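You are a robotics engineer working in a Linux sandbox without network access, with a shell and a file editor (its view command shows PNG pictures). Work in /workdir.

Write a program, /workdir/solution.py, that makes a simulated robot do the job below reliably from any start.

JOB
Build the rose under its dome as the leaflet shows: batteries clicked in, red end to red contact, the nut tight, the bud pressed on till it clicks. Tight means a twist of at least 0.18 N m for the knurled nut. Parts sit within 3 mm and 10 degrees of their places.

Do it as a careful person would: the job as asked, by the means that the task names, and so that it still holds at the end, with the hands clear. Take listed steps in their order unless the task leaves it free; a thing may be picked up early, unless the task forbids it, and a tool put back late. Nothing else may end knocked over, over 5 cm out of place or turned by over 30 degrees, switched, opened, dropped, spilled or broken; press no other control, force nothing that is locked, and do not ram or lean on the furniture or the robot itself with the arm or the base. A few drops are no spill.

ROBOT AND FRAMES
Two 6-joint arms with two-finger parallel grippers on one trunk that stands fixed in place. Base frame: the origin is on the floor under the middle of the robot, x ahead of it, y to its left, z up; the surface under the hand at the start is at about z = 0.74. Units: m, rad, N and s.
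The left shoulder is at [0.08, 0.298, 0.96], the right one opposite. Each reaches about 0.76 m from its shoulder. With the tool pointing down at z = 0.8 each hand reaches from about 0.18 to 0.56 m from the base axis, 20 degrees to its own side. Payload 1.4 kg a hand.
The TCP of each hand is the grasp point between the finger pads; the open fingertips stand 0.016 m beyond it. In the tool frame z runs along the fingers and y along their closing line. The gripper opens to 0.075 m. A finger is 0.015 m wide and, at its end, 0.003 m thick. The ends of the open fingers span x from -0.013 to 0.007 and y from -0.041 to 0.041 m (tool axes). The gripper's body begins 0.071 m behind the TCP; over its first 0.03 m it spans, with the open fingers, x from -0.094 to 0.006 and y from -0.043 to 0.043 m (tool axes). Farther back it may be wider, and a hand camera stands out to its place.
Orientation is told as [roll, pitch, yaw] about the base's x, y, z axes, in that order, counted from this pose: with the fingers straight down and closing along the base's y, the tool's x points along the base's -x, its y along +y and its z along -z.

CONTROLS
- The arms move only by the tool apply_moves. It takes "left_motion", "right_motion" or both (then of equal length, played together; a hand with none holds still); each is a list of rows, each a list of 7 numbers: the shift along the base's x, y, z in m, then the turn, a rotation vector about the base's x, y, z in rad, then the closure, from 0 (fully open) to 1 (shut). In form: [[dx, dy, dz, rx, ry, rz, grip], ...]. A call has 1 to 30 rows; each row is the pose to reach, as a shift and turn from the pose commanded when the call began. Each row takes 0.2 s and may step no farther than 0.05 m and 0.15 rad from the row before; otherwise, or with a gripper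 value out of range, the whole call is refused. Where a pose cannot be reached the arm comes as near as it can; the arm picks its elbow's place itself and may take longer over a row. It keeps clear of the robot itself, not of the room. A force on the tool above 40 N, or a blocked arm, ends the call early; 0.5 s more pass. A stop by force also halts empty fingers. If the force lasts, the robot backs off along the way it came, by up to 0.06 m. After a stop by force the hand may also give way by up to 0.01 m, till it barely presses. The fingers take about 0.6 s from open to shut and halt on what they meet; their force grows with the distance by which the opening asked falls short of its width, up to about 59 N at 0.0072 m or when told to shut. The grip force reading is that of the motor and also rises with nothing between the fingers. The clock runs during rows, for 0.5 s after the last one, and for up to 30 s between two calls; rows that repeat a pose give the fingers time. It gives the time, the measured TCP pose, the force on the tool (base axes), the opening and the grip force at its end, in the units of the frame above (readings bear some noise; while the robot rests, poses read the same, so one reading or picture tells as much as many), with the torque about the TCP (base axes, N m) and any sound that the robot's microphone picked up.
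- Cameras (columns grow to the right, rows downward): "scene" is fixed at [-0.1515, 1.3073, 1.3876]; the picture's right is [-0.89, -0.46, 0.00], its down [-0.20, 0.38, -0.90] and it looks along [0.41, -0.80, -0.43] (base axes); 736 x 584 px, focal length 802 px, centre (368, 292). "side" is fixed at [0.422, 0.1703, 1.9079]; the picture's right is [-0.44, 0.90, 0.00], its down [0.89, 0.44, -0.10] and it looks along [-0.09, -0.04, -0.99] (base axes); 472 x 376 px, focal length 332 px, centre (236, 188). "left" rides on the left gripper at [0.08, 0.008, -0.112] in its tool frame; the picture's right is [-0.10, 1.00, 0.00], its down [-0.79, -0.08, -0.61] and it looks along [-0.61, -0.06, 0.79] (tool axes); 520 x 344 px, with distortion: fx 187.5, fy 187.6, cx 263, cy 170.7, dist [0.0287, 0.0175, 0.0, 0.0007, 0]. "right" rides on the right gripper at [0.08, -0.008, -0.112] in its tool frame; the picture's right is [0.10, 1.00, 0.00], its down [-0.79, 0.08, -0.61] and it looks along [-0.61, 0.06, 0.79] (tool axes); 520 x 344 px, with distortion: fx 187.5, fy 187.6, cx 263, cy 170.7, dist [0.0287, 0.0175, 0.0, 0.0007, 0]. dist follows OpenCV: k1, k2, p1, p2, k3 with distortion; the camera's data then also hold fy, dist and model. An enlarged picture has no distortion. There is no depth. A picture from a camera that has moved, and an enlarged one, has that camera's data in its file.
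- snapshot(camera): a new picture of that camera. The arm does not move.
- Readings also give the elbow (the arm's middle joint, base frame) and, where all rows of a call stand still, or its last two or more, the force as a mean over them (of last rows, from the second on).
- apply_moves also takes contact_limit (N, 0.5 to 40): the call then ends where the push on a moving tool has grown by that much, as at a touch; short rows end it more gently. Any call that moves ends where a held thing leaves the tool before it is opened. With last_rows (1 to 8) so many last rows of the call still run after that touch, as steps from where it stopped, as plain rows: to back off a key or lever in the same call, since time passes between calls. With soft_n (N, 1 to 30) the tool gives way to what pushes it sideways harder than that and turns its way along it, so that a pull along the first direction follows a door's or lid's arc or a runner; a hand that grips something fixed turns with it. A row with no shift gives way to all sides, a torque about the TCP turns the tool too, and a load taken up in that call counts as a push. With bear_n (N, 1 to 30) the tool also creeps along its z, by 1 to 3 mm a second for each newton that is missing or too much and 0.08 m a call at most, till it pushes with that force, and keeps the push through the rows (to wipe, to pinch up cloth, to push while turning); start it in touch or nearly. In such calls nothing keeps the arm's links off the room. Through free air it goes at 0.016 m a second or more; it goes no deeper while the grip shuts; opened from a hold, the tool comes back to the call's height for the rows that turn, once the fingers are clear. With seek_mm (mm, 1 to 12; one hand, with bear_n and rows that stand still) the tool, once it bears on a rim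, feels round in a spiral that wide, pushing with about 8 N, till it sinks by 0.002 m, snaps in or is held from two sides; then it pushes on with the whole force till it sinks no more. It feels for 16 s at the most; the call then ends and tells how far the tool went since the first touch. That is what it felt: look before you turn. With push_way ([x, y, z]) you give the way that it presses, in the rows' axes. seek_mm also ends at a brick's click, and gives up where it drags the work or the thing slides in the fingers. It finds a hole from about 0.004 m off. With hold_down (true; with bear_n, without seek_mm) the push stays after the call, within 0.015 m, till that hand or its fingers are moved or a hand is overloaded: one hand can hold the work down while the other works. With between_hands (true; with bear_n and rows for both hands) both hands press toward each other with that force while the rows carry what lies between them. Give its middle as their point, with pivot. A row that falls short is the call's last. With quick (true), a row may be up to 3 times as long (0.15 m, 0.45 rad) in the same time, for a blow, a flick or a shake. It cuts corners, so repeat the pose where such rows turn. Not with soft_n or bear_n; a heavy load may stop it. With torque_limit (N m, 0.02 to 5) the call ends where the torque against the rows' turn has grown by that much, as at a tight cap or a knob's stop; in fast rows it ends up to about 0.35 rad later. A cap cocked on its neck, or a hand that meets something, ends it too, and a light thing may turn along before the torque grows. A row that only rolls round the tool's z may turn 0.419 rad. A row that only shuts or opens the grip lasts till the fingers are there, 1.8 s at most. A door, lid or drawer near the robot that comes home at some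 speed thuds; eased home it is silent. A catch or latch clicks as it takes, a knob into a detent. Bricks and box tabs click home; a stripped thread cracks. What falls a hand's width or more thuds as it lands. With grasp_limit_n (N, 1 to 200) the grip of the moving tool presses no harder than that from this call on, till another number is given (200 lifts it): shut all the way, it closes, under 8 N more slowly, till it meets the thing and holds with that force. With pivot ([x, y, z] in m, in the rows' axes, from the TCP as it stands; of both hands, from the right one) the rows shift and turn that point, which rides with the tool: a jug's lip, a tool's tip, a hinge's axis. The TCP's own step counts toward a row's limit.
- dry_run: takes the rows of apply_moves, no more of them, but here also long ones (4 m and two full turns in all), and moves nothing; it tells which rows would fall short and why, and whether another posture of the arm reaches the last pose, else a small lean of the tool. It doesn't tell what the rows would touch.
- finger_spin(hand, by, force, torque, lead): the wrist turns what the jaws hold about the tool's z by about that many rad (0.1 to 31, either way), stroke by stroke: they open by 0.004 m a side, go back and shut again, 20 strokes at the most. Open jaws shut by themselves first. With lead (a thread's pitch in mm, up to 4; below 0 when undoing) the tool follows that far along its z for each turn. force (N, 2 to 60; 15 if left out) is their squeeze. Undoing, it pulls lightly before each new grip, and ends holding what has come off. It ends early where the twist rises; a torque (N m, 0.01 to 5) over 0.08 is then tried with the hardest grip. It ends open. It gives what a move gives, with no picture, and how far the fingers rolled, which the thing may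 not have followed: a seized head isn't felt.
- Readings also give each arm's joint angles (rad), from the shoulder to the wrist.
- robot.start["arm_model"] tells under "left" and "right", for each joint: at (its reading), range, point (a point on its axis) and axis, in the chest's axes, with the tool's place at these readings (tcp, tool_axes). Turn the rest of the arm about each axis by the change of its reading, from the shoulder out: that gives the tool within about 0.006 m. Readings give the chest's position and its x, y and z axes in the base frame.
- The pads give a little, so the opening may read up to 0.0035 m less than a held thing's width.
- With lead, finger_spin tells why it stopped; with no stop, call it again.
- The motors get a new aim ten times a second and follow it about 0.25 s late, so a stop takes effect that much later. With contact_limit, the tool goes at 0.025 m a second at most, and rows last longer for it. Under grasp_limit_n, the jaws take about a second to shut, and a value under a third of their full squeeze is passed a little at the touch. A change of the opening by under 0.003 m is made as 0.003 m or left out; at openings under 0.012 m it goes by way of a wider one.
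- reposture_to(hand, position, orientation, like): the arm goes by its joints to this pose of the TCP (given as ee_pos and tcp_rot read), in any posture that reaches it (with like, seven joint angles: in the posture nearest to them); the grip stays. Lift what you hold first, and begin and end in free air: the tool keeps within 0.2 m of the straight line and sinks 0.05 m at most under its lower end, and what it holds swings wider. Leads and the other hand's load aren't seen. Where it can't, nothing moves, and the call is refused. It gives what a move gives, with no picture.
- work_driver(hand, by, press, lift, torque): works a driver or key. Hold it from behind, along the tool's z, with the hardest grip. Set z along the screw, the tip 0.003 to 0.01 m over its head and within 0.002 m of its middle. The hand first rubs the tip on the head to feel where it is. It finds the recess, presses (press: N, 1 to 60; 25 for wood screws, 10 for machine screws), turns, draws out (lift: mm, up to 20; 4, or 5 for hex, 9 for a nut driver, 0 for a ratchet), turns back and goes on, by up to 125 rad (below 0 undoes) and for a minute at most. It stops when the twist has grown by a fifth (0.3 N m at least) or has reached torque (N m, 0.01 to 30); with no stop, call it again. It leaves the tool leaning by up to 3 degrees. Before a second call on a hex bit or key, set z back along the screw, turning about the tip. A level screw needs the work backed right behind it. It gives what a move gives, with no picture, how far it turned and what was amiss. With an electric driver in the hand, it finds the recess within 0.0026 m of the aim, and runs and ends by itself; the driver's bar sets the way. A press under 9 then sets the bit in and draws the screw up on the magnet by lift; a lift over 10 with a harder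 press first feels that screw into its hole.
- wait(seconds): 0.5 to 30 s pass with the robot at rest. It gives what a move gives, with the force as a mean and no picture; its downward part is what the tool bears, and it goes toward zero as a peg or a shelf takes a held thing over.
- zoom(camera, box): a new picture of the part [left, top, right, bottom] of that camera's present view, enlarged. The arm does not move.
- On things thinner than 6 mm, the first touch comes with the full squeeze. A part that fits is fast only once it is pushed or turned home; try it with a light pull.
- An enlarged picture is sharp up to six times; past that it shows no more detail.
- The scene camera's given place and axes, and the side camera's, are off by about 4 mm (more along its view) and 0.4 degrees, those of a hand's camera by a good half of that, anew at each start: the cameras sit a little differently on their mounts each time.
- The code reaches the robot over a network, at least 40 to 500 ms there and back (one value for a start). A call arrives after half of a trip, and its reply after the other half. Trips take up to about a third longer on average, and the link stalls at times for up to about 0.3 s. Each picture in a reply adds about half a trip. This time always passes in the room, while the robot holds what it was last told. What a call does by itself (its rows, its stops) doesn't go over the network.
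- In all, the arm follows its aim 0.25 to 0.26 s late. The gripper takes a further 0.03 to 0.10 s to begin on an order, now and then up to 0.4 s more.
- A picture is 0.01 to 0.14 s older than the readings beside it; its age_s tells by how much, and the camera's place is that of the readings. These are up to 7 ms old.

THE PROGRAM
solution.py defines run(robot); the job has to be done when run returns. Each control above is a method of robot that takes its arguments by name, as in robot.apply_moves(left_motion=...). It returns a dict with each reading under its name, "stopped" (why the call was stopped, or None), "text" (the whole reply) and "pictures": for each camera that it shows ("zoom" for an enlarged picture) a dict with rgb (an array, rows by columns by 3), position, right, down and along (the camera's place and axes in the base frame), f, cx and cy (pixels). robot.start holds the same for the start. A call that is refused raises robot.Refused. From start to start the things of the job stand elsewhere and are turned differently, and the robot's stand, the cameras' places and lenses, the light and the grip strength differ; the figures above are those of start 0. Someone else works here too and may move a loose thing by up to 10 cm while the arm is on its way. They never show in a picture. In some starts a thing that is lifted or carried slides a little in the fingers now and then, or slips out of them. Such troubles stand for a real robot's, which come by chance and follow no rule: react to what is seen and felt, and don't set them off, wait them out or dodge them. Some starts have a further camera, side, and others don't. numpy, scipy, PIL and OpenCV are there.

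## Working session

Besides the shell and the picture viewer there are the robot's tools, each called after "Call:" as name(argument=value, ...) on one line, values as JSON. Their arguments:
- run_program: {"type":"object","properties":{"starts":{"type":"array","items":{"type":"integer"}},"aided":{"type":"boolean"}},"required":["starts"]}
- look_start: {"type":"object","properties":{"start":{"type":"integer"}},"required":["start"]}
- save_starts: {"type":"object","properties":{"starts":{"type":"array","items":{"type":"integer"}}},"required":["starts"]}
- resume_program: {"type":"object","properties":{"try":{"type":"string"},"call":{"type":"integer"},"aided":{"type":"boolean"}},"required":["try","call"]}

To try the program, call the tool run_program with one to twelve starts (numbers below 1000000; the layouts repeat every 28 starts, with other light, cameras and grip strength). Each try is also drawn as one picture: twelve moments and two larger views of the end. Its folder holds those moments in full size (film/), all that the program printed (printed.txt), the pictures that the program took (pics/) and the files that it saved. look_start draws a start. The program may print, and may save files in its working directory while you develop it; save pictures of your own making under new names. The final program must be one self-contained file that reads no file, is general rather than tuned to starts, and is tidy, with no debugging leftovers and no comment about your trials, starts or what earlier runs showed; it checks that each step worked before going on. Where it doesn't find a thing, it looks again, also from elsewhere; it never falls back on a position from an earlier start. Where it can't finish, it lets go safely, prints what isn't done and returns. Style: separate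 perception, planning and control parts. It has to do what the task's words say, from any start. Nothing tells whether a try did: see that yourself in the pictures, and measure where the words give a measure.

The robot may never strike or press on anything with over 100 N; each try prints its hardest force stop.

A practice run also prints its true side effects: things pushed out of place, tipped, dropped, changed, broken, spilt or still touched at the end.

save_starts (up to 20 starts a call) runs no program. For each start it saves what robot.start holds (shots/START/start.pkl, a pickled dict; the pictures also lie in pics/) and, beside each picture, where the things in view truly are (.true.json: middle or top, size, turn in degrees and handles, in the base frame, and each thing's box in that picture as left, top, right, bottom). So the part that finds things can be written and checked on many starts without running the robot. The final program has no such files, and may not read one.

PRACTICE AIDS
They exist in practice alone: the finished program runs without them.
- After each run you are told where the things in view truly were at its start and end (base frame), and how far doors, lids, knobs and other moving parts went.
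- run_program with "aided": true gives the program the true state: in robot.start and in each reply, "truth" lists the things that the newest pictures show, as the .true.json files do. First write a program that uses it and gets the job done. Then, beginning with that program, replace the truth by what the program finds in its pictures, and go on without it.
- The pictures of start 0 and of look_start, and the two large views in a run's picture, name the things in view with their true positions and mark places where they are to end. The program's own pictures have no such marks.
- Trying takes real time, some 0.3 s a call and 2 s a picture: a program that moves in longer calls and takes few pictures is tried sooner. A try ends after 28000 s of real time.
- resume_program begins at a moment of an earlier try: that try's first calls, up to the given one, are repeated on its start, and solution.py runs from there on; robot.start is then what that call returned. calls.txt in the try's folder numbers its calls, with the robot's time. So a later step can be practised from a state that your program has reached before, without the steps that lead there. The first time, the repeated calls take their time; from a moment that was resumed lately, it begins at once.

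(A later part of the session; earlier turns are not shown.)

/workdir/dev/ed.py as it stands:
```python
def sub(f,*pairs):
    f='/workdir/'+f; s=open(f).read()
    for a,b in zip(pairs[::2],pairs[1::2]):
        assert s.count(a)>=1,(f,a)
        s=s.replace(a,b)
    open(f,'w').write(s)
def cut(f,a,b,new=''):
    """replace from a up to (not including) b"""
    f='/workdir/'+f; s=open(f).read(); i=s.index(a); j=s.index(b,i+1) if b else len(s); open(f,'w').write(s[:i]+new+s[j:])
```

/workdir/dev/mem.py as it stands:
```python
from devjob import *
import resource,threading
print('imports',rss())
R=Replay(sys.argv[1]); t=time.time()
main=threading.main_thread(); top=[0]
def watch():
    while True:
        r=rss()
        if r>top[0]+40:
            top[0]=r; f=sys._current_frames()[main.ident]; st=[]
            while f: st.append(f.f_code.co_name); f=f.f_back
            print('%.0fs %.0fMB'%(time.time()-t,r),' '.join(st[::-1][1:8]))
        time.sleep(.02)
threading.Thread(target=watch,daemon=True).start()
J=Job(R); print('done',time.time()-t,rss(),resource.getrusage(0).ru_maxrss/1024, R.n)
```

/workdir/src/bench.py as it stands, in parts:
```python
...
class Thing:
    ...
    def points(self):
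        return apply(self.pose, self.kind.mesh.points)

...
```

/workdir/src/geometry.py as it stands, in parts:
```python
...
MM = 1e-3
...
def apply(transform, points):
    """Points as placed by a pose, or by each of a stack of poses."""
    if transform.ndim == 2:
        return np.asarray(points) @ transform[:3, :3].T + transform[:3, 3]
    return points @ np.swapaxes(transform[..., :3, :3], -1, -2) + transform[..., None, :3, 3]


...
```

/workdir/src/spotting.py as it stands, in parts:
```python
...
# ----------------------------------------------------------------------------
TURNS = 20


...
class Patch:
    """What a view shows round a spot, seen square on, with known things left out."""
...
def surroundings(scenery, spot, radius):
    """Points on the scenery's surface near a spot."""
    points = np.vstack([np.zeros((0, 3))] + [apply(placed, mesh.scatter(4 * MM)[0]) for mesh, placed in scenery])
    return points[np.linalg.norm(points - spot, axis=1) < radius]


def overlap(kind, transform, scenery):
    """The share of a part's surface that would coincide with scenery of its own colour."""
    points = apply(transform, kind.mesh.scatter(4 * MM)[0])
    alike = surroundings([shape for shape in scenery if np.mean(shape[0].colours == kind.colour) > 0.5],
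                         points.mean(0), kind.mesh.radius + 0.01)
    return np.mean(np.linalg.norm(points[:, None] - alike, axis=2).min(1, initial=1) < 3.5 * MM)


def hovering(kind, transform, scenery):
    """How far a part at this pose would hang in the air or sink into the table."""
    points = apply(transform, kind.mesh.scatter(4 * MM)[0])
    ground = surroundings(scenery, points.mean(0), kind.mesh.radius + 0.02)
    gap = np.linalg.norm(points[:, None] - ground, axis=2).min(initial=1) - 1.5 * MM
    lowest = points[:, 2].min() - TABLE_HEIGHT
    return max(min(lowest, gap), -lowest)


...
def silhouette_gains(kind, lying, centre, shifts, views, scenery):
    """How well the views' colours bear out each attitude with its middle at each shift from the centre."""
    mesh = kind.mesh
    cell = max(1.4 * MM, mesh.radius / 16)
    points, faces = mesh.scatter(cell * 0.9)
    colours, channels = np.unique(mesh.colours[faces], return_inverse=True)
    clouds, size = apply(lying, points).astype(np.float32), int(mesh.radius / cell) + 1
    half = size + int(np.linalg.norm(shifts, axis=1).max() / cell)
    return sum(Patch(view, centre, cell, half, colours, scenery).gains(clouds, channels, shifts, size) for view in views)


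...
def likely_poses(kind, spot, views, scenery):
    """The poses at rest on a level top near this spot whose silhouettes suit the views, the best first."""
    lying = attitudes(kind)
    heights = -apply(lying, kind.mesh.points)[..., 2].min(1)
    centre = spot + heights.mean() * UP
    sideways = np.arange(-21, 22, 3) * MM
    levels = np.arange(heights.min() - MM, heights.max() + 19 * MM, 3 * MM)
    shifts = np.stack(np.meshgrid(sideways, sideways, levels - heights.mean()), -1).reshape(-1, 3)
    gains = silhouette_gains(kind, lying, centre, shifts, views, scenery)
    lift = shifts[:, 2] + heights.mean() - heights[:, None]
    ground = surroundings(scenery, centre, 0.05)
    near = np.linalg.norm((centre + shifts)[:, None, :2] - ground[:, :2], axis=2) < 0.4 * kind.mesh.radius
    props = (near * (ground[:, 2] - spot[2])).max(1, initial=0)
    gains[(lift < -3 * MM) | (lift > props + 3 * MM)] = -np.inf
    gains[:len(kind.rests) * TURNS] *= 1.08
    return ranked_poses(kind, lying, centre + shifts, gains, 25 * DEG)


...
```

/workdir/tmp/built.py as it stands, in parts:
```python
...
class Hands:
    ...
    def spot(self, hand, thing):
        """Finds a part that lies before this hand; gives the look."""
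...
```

```bash
cd /workdir/src; cat calibration.py bench.py
```

```text
import itertools
import cv2
import numpy as np
from scipy.linalg import block_diag
from geometry import *
from kinematics import *
from armmodel import *
from views import *
from fitting import *
from robotshape import *

# ----------------------------------------------------------------------------
# Calibration: the arms' errors and the fixed cameras' places, from pictures of the bench.
# ----------------------------------------------------------------------------
USUAL_LAG = 0.014


def triangulate(origins, rays):
    """The point nearest to these rays, and how widely they cross."""
    across = np.eye(3) - rays[:, :, None] * rays[:, None, :]
    total = across.sum(0)
    point = np.linalg.solve(total + 1e-9 * np.eye(3), (across @ origins[:, :, None]).sum(0)[:, 0])
    return point, np.linalg.eigvalsh(total)[0] / len(rays)


class Calibration:
    """Bundle adjustment over picture features, with the cameras tied to the arm models."""

    def __init__(self):
        self.arms = {hand: ArmModel(hand) for hand in HANDS}
        self.fixed = {}
        self.views, self.features, self.links = [], [], []
        self.points = np.zeros((0, 3))

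    def tool_link(self, stance):
        slopes = stance.model.chain.jacobian(stance.true_joints)
        return Link.upright(stance.tool, (slopes * JOINT_SCATTER ** 2) @ slopes.T + spread(1.2 * MM, 3e-3))

    def place(self, views):
        """Hangs the views on their true poses as far as known; gives the tool link for each stance."""
        stances = {stance for view in views for stance in view.stances.values()}
        tools, stands = {stance: self.tool_link(stance) for stance in stances}, {}
        for view in views:
            if view.camera in HANDS:
                view.links = [tools[view.stances[view.camera]], Link(self.arms[view.camera].camera_in_tool)]
            else:
                stand = Link(nudged(view.given, self.fixed.get(view.camera, np.zeros(6))), spread(0.7 * MM, 7e-4))
                view.links = [stands.setdefault(view.camera, stand)]
        return tools

    def pin(self, views):
        """Hangs the views rigidly on their poses as far as known."""
        self.place(views)
        for view in views:
            view.links = [Link(view.pose)]
            view.forget()

    def level(self, bench):
        """Moves the arms and cameras as one, so that what was found at this pose lies at the origin."""
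        back = inverse(bench)
        for arm in self.arms.values():
            foot = pose(arm.chain.foot)
            arm.values[arm.FOOT] = difference(back @ arm.foot @ foot, foot)
        for view in {view.camera: view for view in self.views if view.camera not in HANDS}.values():
            self.fixed[view.camera] = difference(back @ nudged(view.given, self.fixed[view.camera]), view.given)
        self.points = apply(back, self.points)

    def seat_camera(self, hand, views):
        """Finds the hand's camera against its own fingers."""
        arm = self.arms[hand]
        seat = Link(arm.mount, arm.doubt[arm.SEAT, arm.SEAT].copy())
        for view in views:
            view.links = [seat]
        fingers = [Link(np.eye(4))]
        fit = Fit([(view, fingers_shape(view.stances[hand].width), fingers) for view in views],
                  lambda view: [(PALM, np.eye(4))]).solve([6 * MM, 4 * MM, 2 * MM, 1.2 * MM])
        if fit.agreement(fingers[0])[0] > 0.4:
            arm.values[arm.SEAT] = arm.expected[arm.SEAT] = difference(inverse(arm.mount) @ seat.pose, np.eye(4))
            arm.doubt[arm.SEAT, arm.SEAT] = 2 * seat.posterior + spread(0.2 * MM, 1e-3)

    def add(self, view):
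        margin = int(view.focal * (0.025 if view.camera in HANDS else 0.015))
        mask = np.uint8(~view.covered(robot_shapes(view.stances), margin))
        sift = cv2.SIFT_create(nfeatures=900, contrastThreshold=0.02, enable_precise_upscale=True)
        keys, words = sift.detectAndCompute(cv2.cvtColor(view.rgb, cv2.COLOR_RGB2GRAY), mask)
        if len(keys) < 15:
            return
        pixels, sizes = np.array([key.pt for key in keys]), np.array([key.size for key in keys])
        self.views.append(view)
        self.features.append((pixels, sizes, np.sqrt(words / words.sum(1, keepdims=True))))
        last = len(self.views) - 1
        for other in range(last):
            if view.camera in HANDS or view.camera != self.views[other].camera:
                self.links += [((other, i), (last, j)) for i, j in self._match(other, last)]

    def _match(self, a, b):
        (pixels_a, _, words_a), (pixels_b, _, words_b) = self.features[a], self.features[b]
        likeness = words_a @ words_b.T
        rows = np.arange(len(likeness))
        best, mutual = likeness.argmax(1), likeness.argmax(0)
        first = likeness[rows, best]
        likeness[rows, best] = 0
        sure = (1 - first < 0.64 * (1 - likeness.max(1))) & (mutual[best] == rows)
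        view_a, view_b = self.views[a], self.views[b]
        line = unit(view_b.pose[:3, 3] - view_a.pose[:3, 3])
        skewness = (np.cross(view_a.rays(pixels_a), line) * view_b.rays(pixels_b[best])).sum(1)
        rows = rows[sure & (abs(skewness) < 0.2)]
        if len(rows) < 12:
            return []
        slack = 1.2 * np.sqrt(max(view_a.focal, view_b.focal) / min(view_a.focal, view_b.focal))
        _, kept = cv2.findFundamentalMat(pixels_a[rows], pixels_b[best[rows]], cv2.FM_RANSAC, slack, 0.99, 300)
        if kept is None or kept.sum() < 12:
            return []
        return [(i, best[i]) for i in rows[kept.ravel() > 0]]

    def _tracks(self):
        parent = {}

        def root(key):
            while parent.setdefault(key, key) != key:
                parent[key] = key = parent[parent[key]]
            return key

        for a, b in self.links:
            parent[root(a)] = root(b)
        groups = {}
        for key in list(parent):
            groups.setdefault(root(key), []).append(key)
        return [group for group in groups.values() if 3 <= len(group) == len({index for index, _ in group})]

    def _sightings(self):
        """Points, and for each sighting: view, point, pixel and weight."""
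        points, rows = [], []
        for track in self._tracks():
            origins = np.array([self.views[v].pose[:3, 3] for v, _ in track])
            rays = np.array([self.views[v].rays(self.features[v][0][i]) for v, i in track])
            point, crossing = triangulate(origins, rays)
            if crossing > 0.004 and ((point - origins) * rays).sum(1).min() > 0.05:
                rows += [(v, len(points), *self.features[v][0][i], 1 / max(1, self.features[v][1][i] / 4))
                         for v, i in track]
                points.append(point)
        rows = np.array(rows).reshape(-1, 5)
        return np.array(points), rows[:, 0].astype(int), rows[:, 1].astype(int), rows[:, 2:4], rows[:, 4]

    def _cameras(self, values, blocks):
        """Puts the views where these values say; gives their poses' slopes by the values."""
        slopes = np.zeros((len(self.views), 6, len(values)))
        for hand in HANDS:
            self.arms[hand].values = values[blocks[hand]].copy()
        for index, view in enumerate(self.views):
            if view.camera in HANDS:
                stance = view.stances[view.camera]
                stance.scatter = values[blocks[index]]
                placed, by_values, by_joints = self.arms[view.camera].camera(stance.joints + stance.scatter, stance.lag)
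                slopes[index, :, blocks[view.camera]], slopes[index, :, blocks[index]] = by_values, by_joints
            else:
                self.fixed[view.camera] = values[blocks[view.camera]].copy()
                placed = nudged(view.given, self.fixed[view.camera])
                slopes[index, :, blocks[view.camera]] = np.eye(6)
            view.links = [Link(placed)]
        return slopes.reshape(-1, len(values))

    def adjust(self, scales):
        """Solves with an ever narrower robust loss; gives the number of good sightings for each hand."""
        points, seen_in, seen_point, pixels, trust = self._sightings()
        if len(points) < 30:
            return dict.fromkeys(HANDS, 0)
        unknowns = {hand: (arm.values, arm.expected, arm.doubt) for hand, arm in self.arms.items()}
        for index, view in enumerate(self.views):
            if view.camera in HANDS:
                stance = view.stances[view.camera]
                unsure = JOINT_SCATTER * max(1, abs(stance.lag).max() / USUAL_LAG) ** 2
                unknowns[index] = (stance.scatter, np.zeros(6), np.diag(unsure ** 2))
            else:
                unknowns[view.camera] = (self.fixed.get(view.camera, np.zeros(6)), np.zeros(6), spread(4 * MM, 0.35 * DEG))
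        values, usual, doubts = zip(*unknowns.values())
        values, usual, belief = np.concatenate(values), np.concatenate(usual), inverse(block_diag(*doubts))
        ends = itertools.accumulate(len(entry[0]) for entry in unknowns.values())
        blocks = {key: slice(end - len(entry[0]), end) for (key, entry), end in zip(unknowns.items(), ends)}
        count = len(self.views)
        for scale in scales:
            slopes = self._cameras(values, blocks)
            misses, by_point, by_camera = np.zeros((len(pixels), 2)), np.zeros((len(pixels), 2, 3)), np.zeros((len(pixels), 2, 6))
            for index, view in enumerate(self.views):
                mine = seen_in == index
                there = points[seen_point[mine]]
                misses[mine], by_point[mine] = view.project(there) - pixels[mine], view.pixel_slopes(there)
                by_camera[mine, :, 3:] = np.cross(by_point[mine], (there - view.pose[:3, 3])[:, None])
            by_camera[..., :3] = -by_point
            sizes = np.linalg.norm(misses, axis=1) * trust
            weights = trust / np.hypot(1, sizes / scale) / max(scale / 2, 0.25)
            misses *= weights[:, None]
            by_point *= weights[:, None, None]
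            by_camera *= weights[:, None, None]
            point_t, camera_t = by_point.transpose(0, 2, 1), by_camera.transpose(0, 2, 1)
            point_info, point_pull = np.tile(10 * np.eye(3), (len(points), 1, 1)), np.zeros((len(points), 3, 1))
            camera_info, camera_pull = np.zeros((count, 6, 6)), np.zeros((count, 6, 1))
            mixed = np.zeros((count, len(points), 6, 3))
            np.add.at(point_info, seen_point, point_t @ by_point)
            np.add.at(point_pull, seen_point, point_t @ misses[..., None])
            np.add.at(camera_info, seen_in, camera_t @ by_camera)
            np.add.at(camera_pull, seen_in, camera_t @ misses[..., None])
            mixed[seen_in, seen_point] = camera_t @ by_point
            point_spread = np.linalg.inv(point_info)
            gain = (mixed @ point_spread).transpose(0, 2, 1, 3).reshape(6 * count, -1)
            mixed = mixed.transpose(0, 2, 1, 3).reshape(6 * count, -1)
            reduced = -gain @ mixed.T
            for index in range(count):
                reduced[6 * index:6 * index + 6, 6 * index:6 * index + 6] += camera_info[index]
            information = slopes.T @ reduced @ slopes + belief
            pull = slopes.T @ (camera_pull.ravel() - gain @ point_pull.ravel()) + belief @ (values - usual)
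            step = -np.linalg.solve(information, pull)
            values = values + step
            points = points - (point_spread @ (point_pull + (mixed.T @ slopes @ step).reshape(-1, 3, 1)))[..., 0]
        self._cameras(values, blocks)
        good = sizes < 1
        self.points = points[np.bincount(seen_point[good], minlength=len(points)) >= 3]
        cameras = np.array([view.camera for view in self.views])
        return {hand: int((cameras[seen_in[good]] == hand).sum()) for hand in HANDS}

    def solve(self):
        self.adjust([20, 20, 10, 10, 5, 3, 2, 1.5])
        return self.adjust([3, 2, 1, 1, 0.6, 0.5, 0.5, 0.5, 0.5])
import itertools
import cv2
import numpy as np
from geometry import *
from shapes import *
from fitting import *
from spotting import *

# ----------------------------------------------------------------------------
# What lies where on the bench.
# ----------------------------------------------------------------------------
BENCH_LOW, BENCH_HIGH = (0.14, -0.76), (0.88, 0.92)
ROUND, SLIGHT, ANY = [0], np.arange(-45, 46, 3) * DEG, np.arange(0, 180, 5) * DEG
# kind, its colours, the height at which they are looked for, the yaws to try
FLAT_THINGS = [(BASE, [BROWN, DARK, BRASS], 22, ROUND), (COVER, [OLIVE], 4, ROUND), (TRAY, [RED], 12, ANY),
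               (NEAR_BOARD, [WOOD], 12, SLIGHT), (FAR_BOARD, [WOOD], 12, SLIGHT), (CRADLE, [WOOD], 12, ANY)]
SMALL_PARTS = {RED: [BATTERY, PETAL, LARGE_RING, SMALL_RING], GREEN: [LEAF, CALYX], PINK: [BUD], BRASS: [NUT]}
PART_HEIGHTS, BASE_LEVELS = [4, 12, 22, 34], [12, 32, 115]
UPRIGHT = [kind for kind, *_ in FLAT_THINGS] + [DOME]
SURE = 0.66


class Thing:
    """Something on the bench, in a hand or on another thing; agreement is how well pictures bore its outline out.

    A part that is built in has a place: where it belongs in the base's frame, and may have been heard to click.
    The failures are the tool poses at which picking it up has not worked; the stages are the poses in which it was set down.
    """

    place, clicked, failures, stages = np.eye(4), False, (), ()

    def __init__(self, kind, transform, agreement=1.0):
        self.kind, self.holder, self.local, self.agreement = kind, None, transform, agreement

    @property
    def pose(self):
        return self.local if self.holder is None else self.holder.pose @ self.local

    @pose.setter
    def pose(self, transform):
        self.local = transform if self.holder is None else inverse(self.holder.pose) @ transform

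    def put_on(self, holder, transform):
        self.holder = holder
        self.pose = transform

    @property
    def shape(self):
        return self.kind.mesh, self.pose

    @property
    def points(self):
        return apply(self.pose, self.kind.mesh.points)

    @property
    def middle(self):
        return apply(self.pose, self.kind.mesh.middle)

    @property
    def top(self):
        points = self.points
        return points[points[:, 2] > points[:, 2].max() - 2 * MM].mean(0) * (1, 1, 0) + points[:, 2].max() * UP


def least_agreement(kind):
    return 0.22 if kind is DOME else 0.42


def unlikeliness(kind, transform, scenery):
    """How much it counts against a pose of a part that it hangs in the air, leans or coincides with another part."""
    return (40 * max(0, hovering(kind, transform, scenery) - 2.5 * MM) + 0.04 * min(kind.unrest(transform), 2.5)
            + max(0, overlap(kind, transform, scenery) - 0.25))


def upright_link(transform):
    return Link(transform, spread([10 * MM, 10 * MM, 0.2 * MM], [1e-3, 1e-3, 10 * DEG]))


class Bench:
    """The table top and the things found on it."""

    def __init__(self, things=(), corners=None):
        self.things, self.corners = list(things), corners

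    def of(self, kind):
        return [thing for thing in self.things if thing.kind is kind]

    def loose(self, kind):
        return [thing for thing in self.of(kind) if thing.holder is None]

    def without(self, *things):
        return Bench([thing for thing in self.things if thing not in things], self.corners)

    def lacks(self, kind):
        return len(self.of(kind)) < kind.count

    def scenery(self, spot, *without):
        """The shapes that may hide, or show behind, something at this spot."""
        return [thing.shape for thing in self.things if thing not in without
                and np.linalg.norm(thing.middle - spot) < thing.kind.mesh.radius + 0.15]

    def free_cells(self, chart, kinds):
        """The cells over the table that nothing of these kinds covers."""
        free = chart.under(self.corners)
        for thing in self.things:
            if thing.kind in kinds and thing.holder is None:
                free &= ~chart.under(thing.points, 16 * MM if thing.kind is TRAY else 4 * MM)
        return free

    def find_table(self, chart):
        bare = cv2.morphologyEx(np.uint8(chart.shares([TABLE], [0]) > 0.5), cv2.MORPH_OPEN, np.ones((3, 3), np.uint8))
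        _, labels, sizes, _ = cv2.connectedComponentsWithStats(bare)
        cells = chart.grid[labels == 1 + sizes[1:, cv2.CC_STAT_AREA].argmax()]
        self.corners = cv2.convexHull(np.float32(cells[:, :2]))[:, 0]

    def find_leaflet(self, features, views):
        """The leaning plane that holds most of the picture features, and the white stretch of it."""
        features = features[(features[:, 2] > TABLE_HEIGHT + 0.03) & (abs(features[:, 1]) < 0.65)]
        planes = np.array([at(yaw=yaw, pitch=30) for yaw in range(-60, 61)])
        depths = planes[:, :3, 0] @ (features - TABLE_HEIGHT * UP).T
        counts = (abs(depths[:, :, None] - depths[:, None]) < 4 * MM).sum(2)
        if counts.max(initial=0) >= 10:
            index, point = np.unravel_index(counts.argmax(), counts.shape)
            heading = at(yaw=index - 60)
            edge = pose(TABLE_HEIGHT * UP) @ heading @ pose([depths[index, point] / np.cos(30 * DEG), 0, 0])
            along = np.arange(-1, 1, 5 * MM)
            sheet_points = np.stack(np.meshgrid([0], along, np.arange(0.01, 0.29, 0.01)), -1)[:, 0]
            white = votes(views, apply(edge @ at(pitch=30), sheet_points))[..., WHITE].mean(1)
            marks = apply(inverse(edge), features[abs(depths[index] - depths[index, point]) < 4 * MM])[:, 1]
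            middle = along[(np.convolve(white, np.ones(86), "same") * (abs(along[:, None] - marks) < 0.215).mean(1) ** 2).argmax()]
            self.things.append(Thing(LEAFLET, edge @ pose([0, middle, 0])))

    def find_flat_things(self, chart):
        """Gives the pose of the table that these things stand on, against where it should be."""
        found = []
        for kind, colours, height, yaws in FLAT_THINGS:
            if self.lacks(kind):
                colours = colours + [cover.kind.colour for cover in self.of(COVER) if kind is BASE and cover.holder]
                shares = chart.shares(colours, [height]) * self.free_cells(chart, [thing.kind for thing in self.things])
                transform, score = chart.footprint(kind, shares, yaws)
                if score > 0.3:
                    found.append(Thing(kind, transform))
                    self.things.append(found[-1])
        if not found:
            return np.eye(4)
        boards = self.of(NEAR_BOARD) + self.of(FAR_BOARD)
        for board, transform in zip(boards, sorted((board.pose for board in boards), key=lambda pose: pose[0, 3])):
            board.pose = transform
        centre = pose([0.45, 0, TABLE_HEIGHT])
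        table = Link(centre, spread([1e-5, 1e-5, 5 * MM], [0.01, 0.01, 1e-5]))
        chains = {thing: [table, upright_link(inverse(centre) @ thing.pose)] for thing in found}
        Fit([(view, thing.kind.mesh, links) for thing, links in chains.items()
             for view in best_views(chart.views, thing.middle, thing.kind.mesh.radius / 2, 7)],
            lambda view: view.robot).solve([9 * MM, 5 * MM, 2.5 * MM, 1.5 * MM])
        for thing, links in chains.items():
            thing.pose = centre @ links[1].pose
        return table.pose @ inverse(centre)

    def find_tall_things(self, chart):
        """The dome is told by its knob, and the stem by its top; if that does not stand, it is looked for lying."""
        for kind, heights, foot in ((DOME, [174], 0), (STEM, [60, 90], 3)):
            if self.lacks(kind):
                shares = np.mean([chart.shares([kind.colour], [height]) for height in heights], 0)
                spot, share = chart.peak(cv2.GaussianBlur(shares, (0, 0), 0.7) * self.free_cells(chart, [LEAFLET, BASE, COVER]))
                top = spot + heights[-1] * MM * UP
                views = best_views(chart.views, top, 0.03, 7)
                links = [upright_link(pose(spot + foot * MM * UP))]
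                fit = Fit([(view, kind.mesh, links) for view in views], lambda view: self.scenery(spot) + view.robot)
                if share > 0.2 and fit.solve([5 * MM, 2.5 * MM, 1.5 * MM]).agreement(links[0])[0] > least_agreement(kind):
                    self.things.append(Thing(kind, links[0].pose))
        if self.lacks(STEM):
            free = self.free_cells(chart, [LEAFLET, BASE, LEAF, CALYX])
            spot, share = chart.likeliest(STEM, chart.shares([GREEN], PART_HEIGHTS) * free)
            self.things += filter(None, [share > 0.3 and self.identify(spot, [STEM], chart.views)])

    def identify(self, spot, kinds, views):
        """The thing of one of these kinds that suits this spot best, or None."""
        scenery = self.scenery(spot)
        views = best_views(views, spot + 15 * MM * UP, 0.04, 6, scenery)
        guesses = {kind: likely_poses(kind, spot, views, scenery) for kind in kinds if len(views) >= 2}
        tried = []
        for count in (3, 10):
            for kind, poses in guesses.items():
                for guess in itertools.islice(poses, count):
                    transform, agreement = fit_part(kind, guess, views, scenery)
                    agreement -= unlikeliness(kind, transform, scenery)
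                    tried.append(Thing(kind, grounded(kind, transform), agreement))
            tried.sort(key=lambda thing: -thing.agreement)
            if not tried or tried[0].agreement > SURE:
                break
            guesses = {thing.kind: guesses[thing.kind] for thing in tried[:5]}
        tried and print(spot[:2], [(t.kind.name, round(float(t.agreement), 2)) for t in tried[:5]])  # dev
        return tried[0] if tried and tried[0].agreement > 0.42 else None

    def drop_unseen(self, views, low, high, lost):
        """Fits the loose things within a stretch of the bench again, and strikes off those that the views speak against.

        The lost thing goes too, unless they show it.
        """
        for thing in [thing for thing in self.things if thing.holder is None and thing.kind is not LEAFLET
                      and (thing is lost or ((thing.points[:, :2] > low) & (thing.points[:, :2] < high)).all())]:
            scenery = self.scenery(thing.middle, thing)
            shown = best_views(views, thing.middle, min(thing.kind.mesh.radius, 0.04), 6, scenery)
            if len(shown) >= 2:
                links = [upright_link(thing.pose) if thing.kind in UPRIGHT else free_link(thing.kind, thing.pose, 3 * MM, 8 * DEG)]
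                fit = Fit([(view, thing.kind.mesh, links) for view in shown], lambda view: scenery + view.robot)
                agreement = fit.solve([4 * MM, 2.5 * MM, 1.5 * MM]).agreement(links[0])[0]
                agreement -= 0 if thing.kind in UPRIGHT else unlikeliness(thing.kind, links[0].pose, scenery)
                print("refit", thing.kind.name, round(agreement, 2))  # dev
                if agreement > least_agreement(thing.kind) * (1 if thing is lost else 0.75):
                    thing.pose = links[0].pose if thing is lost or agreement > SURE - 0.1 else thing.pose
                    continue
            if len(shown) >= 2 or thing is lost:
                self.things.remove(thing)

    def find_small_parts(self, chart):
        for colour, kinds in SMALL_PARTS.items():
            shares = cv2.GaussianBlur(chart.shares([colour], PART_HEIGHTS), (0, 0), 1)
            untried = np.ones(shares.shape, bool)
            while any(map(self.lacks, kinds)):
                rest = shares * self.free_cells(chart, [LEAFLET, BASE, COVER, TRAY, STEM, *kinds])
                spot, share = chart.peak(rest * untried * (cv2.blur(rest, (3, 3)) > 0.75 * rest))
                if share < 0.15:
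                    break
                untried &= ~chart.under(spot[None], 16 * MM)
                thing = self.identify(spot, list(filter(self.lacks, kinds)), chart.views)
                self.things += [thing] if thing else []
            for doubtful in [thing for thing in self.things if thing.kind in kinds and thing.agreement < SURE]:
                self.things.remove(doubtful)
                spot = np.r_[doubtful.middle[:2], TABLE_HEIGHT]
                again = self.identify(spot, list(filter(self.lacks, kinds)), chart.views) or doubtful
                self.things.append(again if again.agreement > doubtful.agreement - 0.05 else doubtful)

    def find_on_base(self, kind, chart):
        """Looks for a part that has fallen into the base, onto it or into the flower."""
        built, found = [thing for thing in self.things if thing.holder in self.things], []
        for level in BASE_LEVELS:
            shares = chart.shares([kind.colour], [level + height for height in PART_HEIGHTS[:3]])
            shares *= chart.under(self.of(BASE)[0].points, 0.03)
            for thing in built:
                if thing.kind.colour == kind.colour and abs(thing.middle[2] - TABLE_HEIGHT - level * MM) < 0.03:
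                    shares[chart.under(thing.points)] *= 0.6
            for _ in range(3):
                spot, share = chart.likeliest(kind, shares)
                shares[chart.under(spot[None], 20 * MM)] = 0
                found += filter(None, [share > 0.3 and self.identify(spot + level * MM * UP, [kind], chart.views)])
        found = [thing for thing in found if all(np.linalg.norm(thing.middle - other.middle) > 6 * MM for other in self.of(kind))]
        self.things += sorted(found, key=lambda thing: thing.agreement)[-1:]
```

```bash
cd /workdir/dev; export OMP_NUM_THREADS=1; python3 -c "
import cv2,glob,collections
print(collections.Counter(cv2.imread(f).shape for f in sorted(glob.glob('/workdir/runs/041_start57/pics/*.png'))))"; grep -n "\.rgb\|pyramid\|lru_cache\|cached_property" ../src/*.py; cat ../src/fitting.py ../src/meshes.py
```

```text
Counter({(347, 520, 3): 50, (344, 520, 3): 26, (376, 472, 3): 9, (584, 736, 3): 7})
../src/calibration.py:85:        keys, words = sift.detectAndCompute(cv2.cvtColor(view.rgb, cv2.COLOR_RGB2GRAY), mask)
../src/cameras.py:25:            self.palettes[camera] = Palette(table_tint([view.rgb for view in views if view.camera == camera]))
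../src/collision.py:1:from functools import lru_cache
../src/collision.py:26:@lru_cache(256)
../src/grasps.py:1:from functools import lru_cache
../src/grasps.py:31:    @lru_cache(4096)
../src/grasps.py:42:@lru_cache
../src/grasps.py:126:@lru_cache
../src/meshes.py:1:from functools import lru_cache
../src/meshes.py:95:    @lru_cache(256)
../src/planner.py:1:from functools import lru_cache
../src/planner.py:173:@lru_cache(64)
../src/robotshape.py:1:from functools import lru_cache
../src/robotshape.py:34:@lru_cache(64)
../src/spotting.py:1:from functools import lru_cache
../src/spotting.py:27:        totals[seen] += view.palette(view.pyramid[0][rows, columns]) * weight[:, None]
../src/spotting.py:107:@lru_cache
../src/views.py:1:from functools import cached_property
../src/views.py:40:        self.rgb = np.ascontiguousarray(picture["rgb"])
../src/views.py:43:        self.size = np.array(self.rgb.shape[1::-1])
../src/views.py:50:            self.rgb = cv2.remap(self.rgb, *maps, cv2.INTER_CUBIC, borderMode=cv2.BORDER_REPLICATE)
../src/views.py:54:        self.pyramid = [cv2.GaussianBlur(self.rgb, (0, 0), 0.6)]
../src/views.py:60:    @cached_property
../src/views.py:64:    @cached_property
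../src/views.py:75:        mask, back = np.zeros(self.rgb.shape[:2], np.uint8), inverse(self.pose)
../src/views.py:117:        while len(self.pyramid) <= level:
../src/views.py:118:            self.pyramid.append(cv2.pyrDown(self.pyramid[-1]))
../src/views.py:119:        return self.pyramid[level], level
import cv2
import numpy as np
from geometry import *
from meshes import *
from colours import *
from views import *

# ----------------------------------------------------------------------------
# Fitting the poses of meshes to the edges in pictures.
# ----------------------------------------------------------------------------
# A silhouette may show about this much wider or narrower all round than the mesh is.
SWELLING = 0.15 * MM


def first_hits(placed, rays):
    """Inverse depth and colour of what these rays meet; placed holds (mesh, pose in the camera's frame)."""
    low, high = rays[:, :2].min(0), rays[:, :2].max(0)
    corners, colours = [np.zeros((0, 3, 3))], [np.zeros(0, int)]
    for mesh, transform in placed:
        points = apply(transform, mesh.points)
        flat = points[:, :2] / np.maximum(points[:, 2:], 1e-4)
        beyond = np.packbits(np.hstack([flat < low, flat > high, points[:, 2:] < 0.01]), axis=1)[:, 0]
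        shown = np.bitwise_and.reduce(beyond[mesh.faces], 1) == 0
        shown &= (mesh.normals @ inverse(transform)[:3, 3] > mesh.offsets + 1e-7) & (mesh.areas > 2e-8)
        corners.append(points[mesh.faces[shown]])
        colours.append(mesh.colours[shown])
    corners, colours = np.concatenate(corners), np.concatenate(colours)
    if not len(corners):
        return np.zeros(len(rays)), np.full(len(rays), UNKNOWN)
    sides = np.cross(corners[:, [1, 2, 0]], corners[:, [2, 0, 1]])
    sides /= (sides[:, 0] * corners[:, 0]).sum(1)[:, None, None]
    rays = rays.astype(np.float32)
    within = np.minimum.reduce([rays @ sides[:, i].T.astype(np.float32) for i in range(3)]) >= 0
    nearness = (rays @ sides.sum(1).T.astype(np.float32)) * within
    best = nearness.argmax(1)
    nearest = nearness[np.arange(len(rays)), best]
    return nearest, np.where(nearest > 0, colours[best], UNKNOWN)


class Outline:
    """Points on the edges that a mesh shows in a view, and the picture's edges found across them."""

    STEPS = np.arange(-15, 16)

    def __init__(self, view, mesh, links, others=(), most=260):
        self.view, self.mesh, self.links = view, mesh, links
        placed = self.placement()
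        edges, faces, silhouette = mesh.outline(inverse(placed)[:3, 3])
        ends = apply(placed, mesh.points)[edges]
        flat = view.pixels(ends)
        lengths = np.linalg.norm(flat[:, 1] - flat[:, 0], axis=1) * (ends[..., 2].min(1) > 0.02)
        lengths = np.minimum(lengths, view.size[0]) * (flat.max(1) > 0).all(1) * (flat.min(1) < view.size).all(1)
        total = np.cumsum(np.r_[0, lengths])
        marks = np.arange(0.5, total[-1], max(3, total[-1] / (2 * most)))
        which = np.searchsorted(total, marks) - 1
        share = ((marks - total[which]) / lengths[which])[:, None]
        way = unit(flat[which, 1] - flat[which, 0])
        normals = np.stack([-way[:, 1], way[:, 0]], 1)
        local = ends[which, 0] * (1 - share) + ends[which, 1] * share
        pixels = view.pixels(local)
        kept = np.flatnonzero(view.inside(pixels, 3))
        beyond = np.zeros(0, int)
        if len(kept):
            rays = local[kept] / local[kept, 2:]
            rays[:, :2] += normals[kept] * 0.1 / view.focal
            back = inverse(view.pose)
            nearness, beyond = first_hits([(mesh, placed)] + [(other, back @ at) for other, at in others], rays)
            seen = nearness * (local[kept, 2] - 0.5 * MM) < 1
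            kept, beyond = kept[seen], beyond[seen]
        which = which[kept]
        self.edges, self.share = edges[which], share[kept]
        self.points, self.pixels, self.normals = apply(inverse(placed), local[kept]), pixels[kept], normals[kept]
        self.colours, self.beyond, self.silhouette = mesh.colours[faces[which]], beyond, silhouette[which]
        self.scale = view.focal / np.median(local[kept, 2]) if len(kept) else 1.0
        self.matched = np.zeros(len(kept))

    def placement(self):
        return inverse(self.view.pose) @ chained(self.links)

    def search(self, reach):
        """Looks for edges within this reach, in metres, of each point."""
        self.step = max(1.0, reach * self.scale / 11)
        spots = self.pixels[:, None] + self.normals[:, None] * (self.STEPS * self.step)[:, None]
        colours = self.view.sample(spots, self.step)
        slope = np.zeros(colours.shape[:2], np.float32)
        slope[:, 1:-1] = np.linalg.norm(colours[:, 2:] - colours[:, :-2], axis=2)
        before, here, after = slope[:, 2:-4], slope[:, 3:-3], slope[:, 4:-2]
        peak = (here > before) & (here >= after) & self.view.inside(spots[:, 3:-3], 1)
        self.offsets = (self.STEPS[3:-3] + peak * (after - before) / (4 * here - 2 * before - 2 * after + 1e-6)) * self.step
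        shares = self.view.palette(colours)
        own = shares[np.arange(len(shares)), :, self.colours]
        inner, outer = np.maximum(own[:, :-6], own[:, 1:-5]), np.minimum(own[:, 6:], own[:, 5:-1])
        alike = (self.beyond == self.colours)[:, None]
        fitting = np.where(alike, 0.5 * inner * outer + 0.05, (0.1 + 0.9 * inner) * (1 - 0.85 * outer))
        fitting[self.colours == GLASS] = 0.5
        self.strengths = peak * here ** 2 / (here ** 2 + 14 ** 2) * fitting

    def measure(self, width):
        """Misses in pixels, their weights, and their slopes by the points in the camera's frame."""
        local = apply(self.placement(), self.points)
        moved = ((self.view.pixels(local) - self.pixels) * self.normals).sum(1)
        width = max(width * self.scale, 0.8 * self.step)
        gaps = self.offsets - moved[:, None]
        chances = self.strengths * np.exp(-0.5 * (gaps / width) ** 2)
        total = chances.sum(1)
        self.matched = total / (total + 0.08)
        noise = max(0.5 * width, 0.6, 0.15 * MM * self.scale) * max(1.0, np.sqrt(self.matched.sum() / 25))
        slopes = np.column_stack([self.normals, -(self.normals * local[:, :2]).sum(1) / local[:, 2]])
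        return ((chances * gaps).sum(1) / (total + 1e-9), self.matched / noise ** 2,
                slopes * self.view.focal / local[:, 2:])

    def rows(self, width):
        """Misses, weights, and their slopes by the twist of each link that bears on them."""
        misses, weights, slopes = self.measure(width)
        slopes = slopes @ self.placement()[:3, :3]
        by_body = np.hstack([slopes, np.cross(self.points, slopes)])
        back, columns = inverse(chained(self.links)), {}
        for sign, links in ((1, self.links), (-1, self.view.links)):
            for index, link in enumerate(links):
                if link.covariance is not None:
                    columns[link] = columns.get(link, 0) + sign * by_body @ adjoint(back @ chained(links[:index + 1]))
        return misses, weights, columns


class Fit:
    """Moves the links of bodies and cameras until the bodies' outlines lie on the pictures' edges."""

    def __init__(self, sightings, scenery=lambda view: ()):
        self.sightings, self.scenery = sightings, scenery
        self.links = list({link: None for view, _, links in sightings for link in (*view.links, *links)
                           if link.covariance is not None})
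        self.blocks = {link: slice(6 * index, 6 * index + 6) for index, link in enumerate(self.links)}
        self.outlines = []

    def trace(self, reach):
        self.outlines = []
        for view, mesh, links in self.sightings:
            others = [(other, chained(chain)) for seen_in, other, chain in self.sightings
                      if seen_in is view and (other is not mesh or chain is not links)]
            outline = Outline(view, mesh, links, others + list(self.scenery(view)))
            if len(outline.points) >= 4:
                outline.search(reach)
                self.outlines.append(outline)

    def normal_equations(self, width):
        size = 6 * len(self.links)
        information, pull = np.zeros((size, size)), np.zeros(size)
        for link, block in self.blocks.items():
            information[block, block] = np.linalg.inv(link.covariance + 1e-12 * np.eye(6))
            pull[block] = -information[block, block] @ difference(inverse(link.expected) @ link.pose, np.eye(4))
        for outline in self.outlines:
            misses, weights, columns = outline.rows(width)
            slopes = np.hstack(list(columns.values()))
            where = np.r_[tuple(self.blocks[link] for link in columns)]
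            swelling = weights * outline.silhouette
            shared = slopes.T @ swelling / (swelling.sum() + (SWELLING * outline.scale) ** -2)
            information[np.ix_(where, where)] += (slopes.T * weights) @ slopes - np.outer(shared, slopes.T @ swelling)
            pull[where] += slopes.T @ (weights * misses) - shared * (swelling @ misses)
        return information, pull

    def solve(self, reaches):
        """Searches within each of these reaches in turn."""
        for reach in reaches:
            self.trace(reach)
            for width in np.array([0.6, 0.45, 0.33, 0.25]) * reach:
                information, pull = self.normal_equations(width)
                step = np.linalg.solve(information, pull)
                for link, block in self.blocks.items():
                    link.pose = link.pose @ nudged(np.eye(4), step[block])
        self.covariance = np.linalg.inv(information)
        for link, block in self.blocks.items():
            link.posterior = self.covariance[block, block]
        return self

    def agreement(self, link):
        """Share of the silhouette points of a link's body that lie on an edge, and their number."""
        matched = np.concatenate([[]] + [outline.matched[outline.beyond != outline.colours]
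                                         for outline in self.outlines if outline.links[-1] is link])
        return (matched.mean() if len(matched) else 0.0), len(matched)
from functools import lru_cache
import numpy as np
from geometry import *

# ----------------------------------------------------------------------------
# Triangle meshes. The builders take millimetres.
# ----------------------------------------------------------------------------
RED, GREEN, OLIVE, PINK, BRASS, DARK, BROWN, WOOD, WHITE, GLASS, TABLE = range(11)
UNKNOWN = -1


class Solid:
    """A skin over a stack of rings, with one colour or one for each band."""

    def __init__(self, rings, colour, closed=False):
        rings = np.asarray(rings, float) * MM
        count, around = rings.shape[:2]
        index = np.arange(count * around).reshape(count, around)
        lower, upper = (index, np.roll(index, -1, 0)) if closed else (index[:-1], index[1:])
        quads = np.stack([lower, np.roll(lower, -1, 1), np.roll(upper, -1, 1), upper], -1).reshape(-1, 4)
        self.points = rings.reshape(-1, 3)
        self.faces = quads[:, [0, 1, 2, 0, 2, 3]].reshape(-1, 3)
        self.colours = np.repeat(np.broadcast_to(colour, len(lower)), 2 * around)
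        if np.linalg.det((self.points - self.points.mean(0))[self.faces]).sum() < 0:
            self.faces = self.faces[:, ::-1]

    def at(self, transform):
        self.points = apply(transform, self.points)
        return self


def lathe(profile, colour, around=32, closed=False, square=()):
    """A turned solid from (radius, height) pairs; the rings listed in square are squares of that half width."""
    angles = np.arange(around) * 2 * np.pi / around
    circle = np.stack([np.cos(angles), np.sin(angles)], 1)
    rings = []
    for index, (radius, height) in enumerate(profile):
        scale = 1 / abs(circle).max(1, keepdims=True) if index in square else 1 + (np.pi / around) ** 2 / 3
        rings.append(np.column_stack([circle * scale * max(radius, 1e-3), np.full(around, height)]))
    return Solid(rings, colour, closed)


def capped(rings, colour):
    rings = np.asarray(rings, float)
    ends = [ring.mean(0) + (ring - ring.mean(0)) * 1e-3 for ring in rings[[0, -1]]]
    return Solid([ends[0], *rings, ends[1]], colour)


def block(low, high, colour):
    outline = [(low[0], low[1]), (high[0], low[1]), (high[0], high[1]), (low[0], high[1])]
    return capped([[(x, y, z) for x, y in outline] for z in (low[2], high[2])], colour)


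def sheet(grid, thickness, colour):
    """A thin wall about a grid of points."""
    half = unit(np.cross(np.gradient(grid, axis=0), np.gradient(grid, axis=1))) * thickness / 2
    share = np.r_[1e-3, np.ones(len(grid)), 1e-3][:, None, None]
    rows = np.r_[0, np.arange(len(grid)), -1]
    return Solid(np.hstack([grid[rows] + half[rows] * share, (grid[rows] - half[rows] * share)[:, ::-1]]), colour)


class Mesh:
    """Solids joined into one body, with the edges that can show in a picture."""

    def __init__(self, *solids):
        starts = np.cumsum([0] + [len(solid.points) for solid in solids])
        self.points = np.vstack([solid.points for solid in solids])
        self.faces = np.vstack([solid.faces + start for solid, start in zip(solids, starts)])
        self.colours = np.concatenate([solid.colours for solid in solids])
        corners = self.points[self.faces]
        normals = np.cross(corners[:, 1] - corners[:, 0], corners[:, 2] - corners[:, 0])
        self.areas = np.linalg.norm(normals, axis=1) / 2
        self.normals = normals / np.maximum(2 * self.areas, 1e-30)[:, None]
        self.offsets = (self.normals * corners[:, 0]).sum(1)
        self.middle = (self.points.min(0) + self.points.max(0)) / 2
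        self.radius = np.linalg.norm(self.points - self.middle, axis=1).max()
        pairs = np.stack([self.faces, np.roll(self.faces, -1, 1)], -1).reshape(-1, 2)
        keys = pairs.min(1) * len(self.points) + pairs.max(1)
        order = np.argsort(keys, kind="stable")
        twins = np.flatnonzero(np.diff(keys[order]) == 0)
        self.edges, self.sides = pairs[order[twins]], np.stack([order[twins], order[twins + 1]], 1) // 3
        first, second = self.normals[self.sides.T]
        along = unit(self.points[self.edges[:, 1]] - self.points[self.edges[:, 0]])
        self.convex = (np.cross(first, second) * along).sum(1) > 0
        self.marked = ((first * second).sum(1) < 0.77) | (np.ptp(self.colours[self.sides], axis=1) > 0)

    def outline(self, eye):
        """Edges seen from the eye, each with a seen face on its left; those faces; which edges are silhouettes."""
        left, right = (self.normals @ eye > self.offsets)[self.sides.T]
        chosen = np.flatnonzero(((left != right) & self.convex) | (left & right & self.marked))
        flip = ~left[chosen]
        return (np.where(flip[:, None], self.edges[chosen, ::-1], self.edges[chosen]),
                self.sides[chosen, flip.astype(int)], (left != right)[chosen])

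    @lru_cache(256)
    def scatter(self, gap):
        """Points about this far apart on the surface, and the faces that they lie on."""
        count = int(self.areas.sum() / gap ** 2 * 6) + 50
        faces = np.searchsorted(np.cumsum(self.areas), (np.arange(count) + 0.5) / count * self.areas.sum())
        u, v = np.sqrt(np.arange(count) * 0.7548777 % 1), np.arange(count) * 0.5698403 % 1
        points = (self.points[self.faces[faces]] * np.stack([1 - u, u * (1 - v), u * v], 1)[..., None]).sum(1)
        points, faces = np.vstack([self.points[self.faces[:, 0]], points]), np.r_[np.arange(len(self.faces)), faces]
        kept = np.unique(np.floor(points / gap).astype(int), axis=0, return_index=True)[1]
        return points[kept], faces[kept]
```

```bash
cd /workdir/dev; export OMP_NUM_THREADS=1; sed -n 1,60p ../src/geometry.py | grep -n -A6 "def apply"; cat > t.py <<'E'
from ed import *
sub('src/spotting.py',
'''    clouds, size = apply(lying, points).astype(np.float32), int(mesh.radius / cell) + 1
    half = size + int(np.linalg.norm(shifts, axis=1).max() / cell)
    return sum(Patch(view, centre, cell, half, colours, scenery).gains(clouds, channels, shifts, size) for view in views)
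''','''    size = int(mesh.radius / cell) + 1
    half = size + int(np.linalg.norm(shifts, axis=1).max() / cell)
    patches = [Patch(view, centre, cell, half, colours, scenery) for view in views]
    gains = np.zeros((len(lying), len(shifts)), np.float32)
    for first in range(0, len(lying), ATTITUDES_AT_ONCE):
        batch = slice(first, first + ATTITUDES_AT_ONCE)
        clouds = apply(lying[batch], points).astype(np.float32)
        gains[batch] = sum(patch.gains(clouds, channels, shifts, size) for patch in patches)
    return gains
''',
'TURNS = 20\n','TURNS, ATTITUDES_AT_ONCE = 20, 320\n',
'''    heights = -apply(lying, kind.mesh.points)[..., 2].min(1)
''','''    heights = -(lying[:, 2, :3] @ kind.mesh.points.T).min(1) - lying[:, 2, 3]
''',
'''    lift = shifts[:, 2] + heights.mean() - heights[:, None]
    ground = surroundings(scenery, centre, 0.05)
    near = np.linalg.norm((centre + shifts)[:, None, :2] - ground[:, :2], axis=2) < 0.4 * kind.mesh.radius
    props = (near * (ground[:, 2] - spot[2])).max(1, initial=0)
    gains[(lift < -3 * MM) | (lift > props + 3 * MM)] = -np.inf
''','''    ground = surroundings(scenery, centre, 0.05)
    near = cdist((centre + shifts)[::len(levels), :2], ground[:, :2]) < 0.4 * kind.mesh.radius
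    props = (near * (ground[:, 2] - spot[2])).max(1, initial=0).repeat(len(levels))
    middles = shifts[:, 2] + heights.mean()
    gains[(middles + 3 * MM < heights[:, None]) | (middles - props - 3 * MM > heights[:, None])] = -np.inf
''',
'''    return np.mean(np.linalg.norm(points[:, None] - alike, axis=2).min(1, initial=1) < 3.5 * MM)''','''    return np.mean(cdist(points, alike).min(1, initial=1) < 3.5 * MM)''',
'''np.linalg.norm(points[:, None] - ground, axis=2).min(initial=1)''','''cdist(points, ground).min(initial=1)''',
'import numpy as np\n','import numpy as np\nfrom scipy.spatial.distance import cdist\n')
sub('src/bench.py','''        counts = (abs(depths[:, :, None] - depths[:, None]) < 4 * MM).sum(2)
''','''        counts = np.array([(abs(row[:, None] - row) < 4 * MM).sum(1) for row in depths])
''')
E
cd ..; python3 dev/t.py; cd dev; grep -n "^from scipy\|^import scipy" ../src/*.py; python3 -c "
import numpy as np
s=np.stack(np.meshgrid([0,1],[10,11,12],[5,6,7,8]),-1).reshape(-1,3); print(s[:9])"; timeout 500 python3 mem.py 041_start57 | tail -22
```

```text
50:def apply(transform, points):
51-    """Points as placed by a pose, or by each of a stack of poses."""
52-    if transform.ndim == 2:
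53-        return np.asarray(points) @ transform[:3, :3].T + transform[:3, 3]
54-    return points @ np.swapaxes(transform[..., :3, :3], -1, -2) + transform[..., None, :3, 3]
55-
56-
../src/calibration.py:4:from scipy.linalg import block_diag
../src/collision.py:3:from scipy.spatial import cKDTree
../src/control.py:4:from scipy.spatial.transform import Rotation
../src/fitter.py:3:from scipy.special import expit
../src/geometry.py:2:from scipy.spatial.transform import Rotation
../src/kinematics.py:2:from scipy.spatial.transform import Rotation
../src/planner.py:4:from scipy.spatial.transform import Rotation
../src/spotting.py:4:from scipy.spatial.distance import cdist
[[ 0 10  5]
 [ 0 10  6]
 [ 0 10  7]
 [ 0 10  8]
 [ 1 10  5]
 [ 1 10  6]
 [ 1 10  7]
 [ 1 10  8]
 [ 0 11  5]]
adjust now 157 peak 169 [365, 246]
find_table now 178 peak 191 [365, 268]
find_flat_things now 189 peak 208 [365, 287]
find_leaflet now 176 peak 179 [365, 287]
find_tall_things now 186 peak 207 [365, 291]
identify now 201 peak 288 [426, 299]
identify now 201 peak 289 [426, 324]
identify now 201 peak 289 [426, 327]
identify now 201 peak 286 [426, 316]
identify now 201 peak 286 [426, 321]
identify now 202 peak 259 [426, 290]
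identify now 202 peak 245 [426, 332]
identify now 202 peak 240 [426, 332]
identify now 202 peak 239 [426, 332]
identify now 202 peak 239 [426, 332]
identify now 202 peak 279 [426, 314]
identify now 202 peak 248 [426, 340]
identify now 202 peak 248 [426, 340]
identify now 202 peak 248 [426, 340]
identify now 202 peak 230 [426, 340]
identify now 202 peak 233 [426, 340]
done 44.76036548614502 [427, 290] (54837002, 289666789)
```

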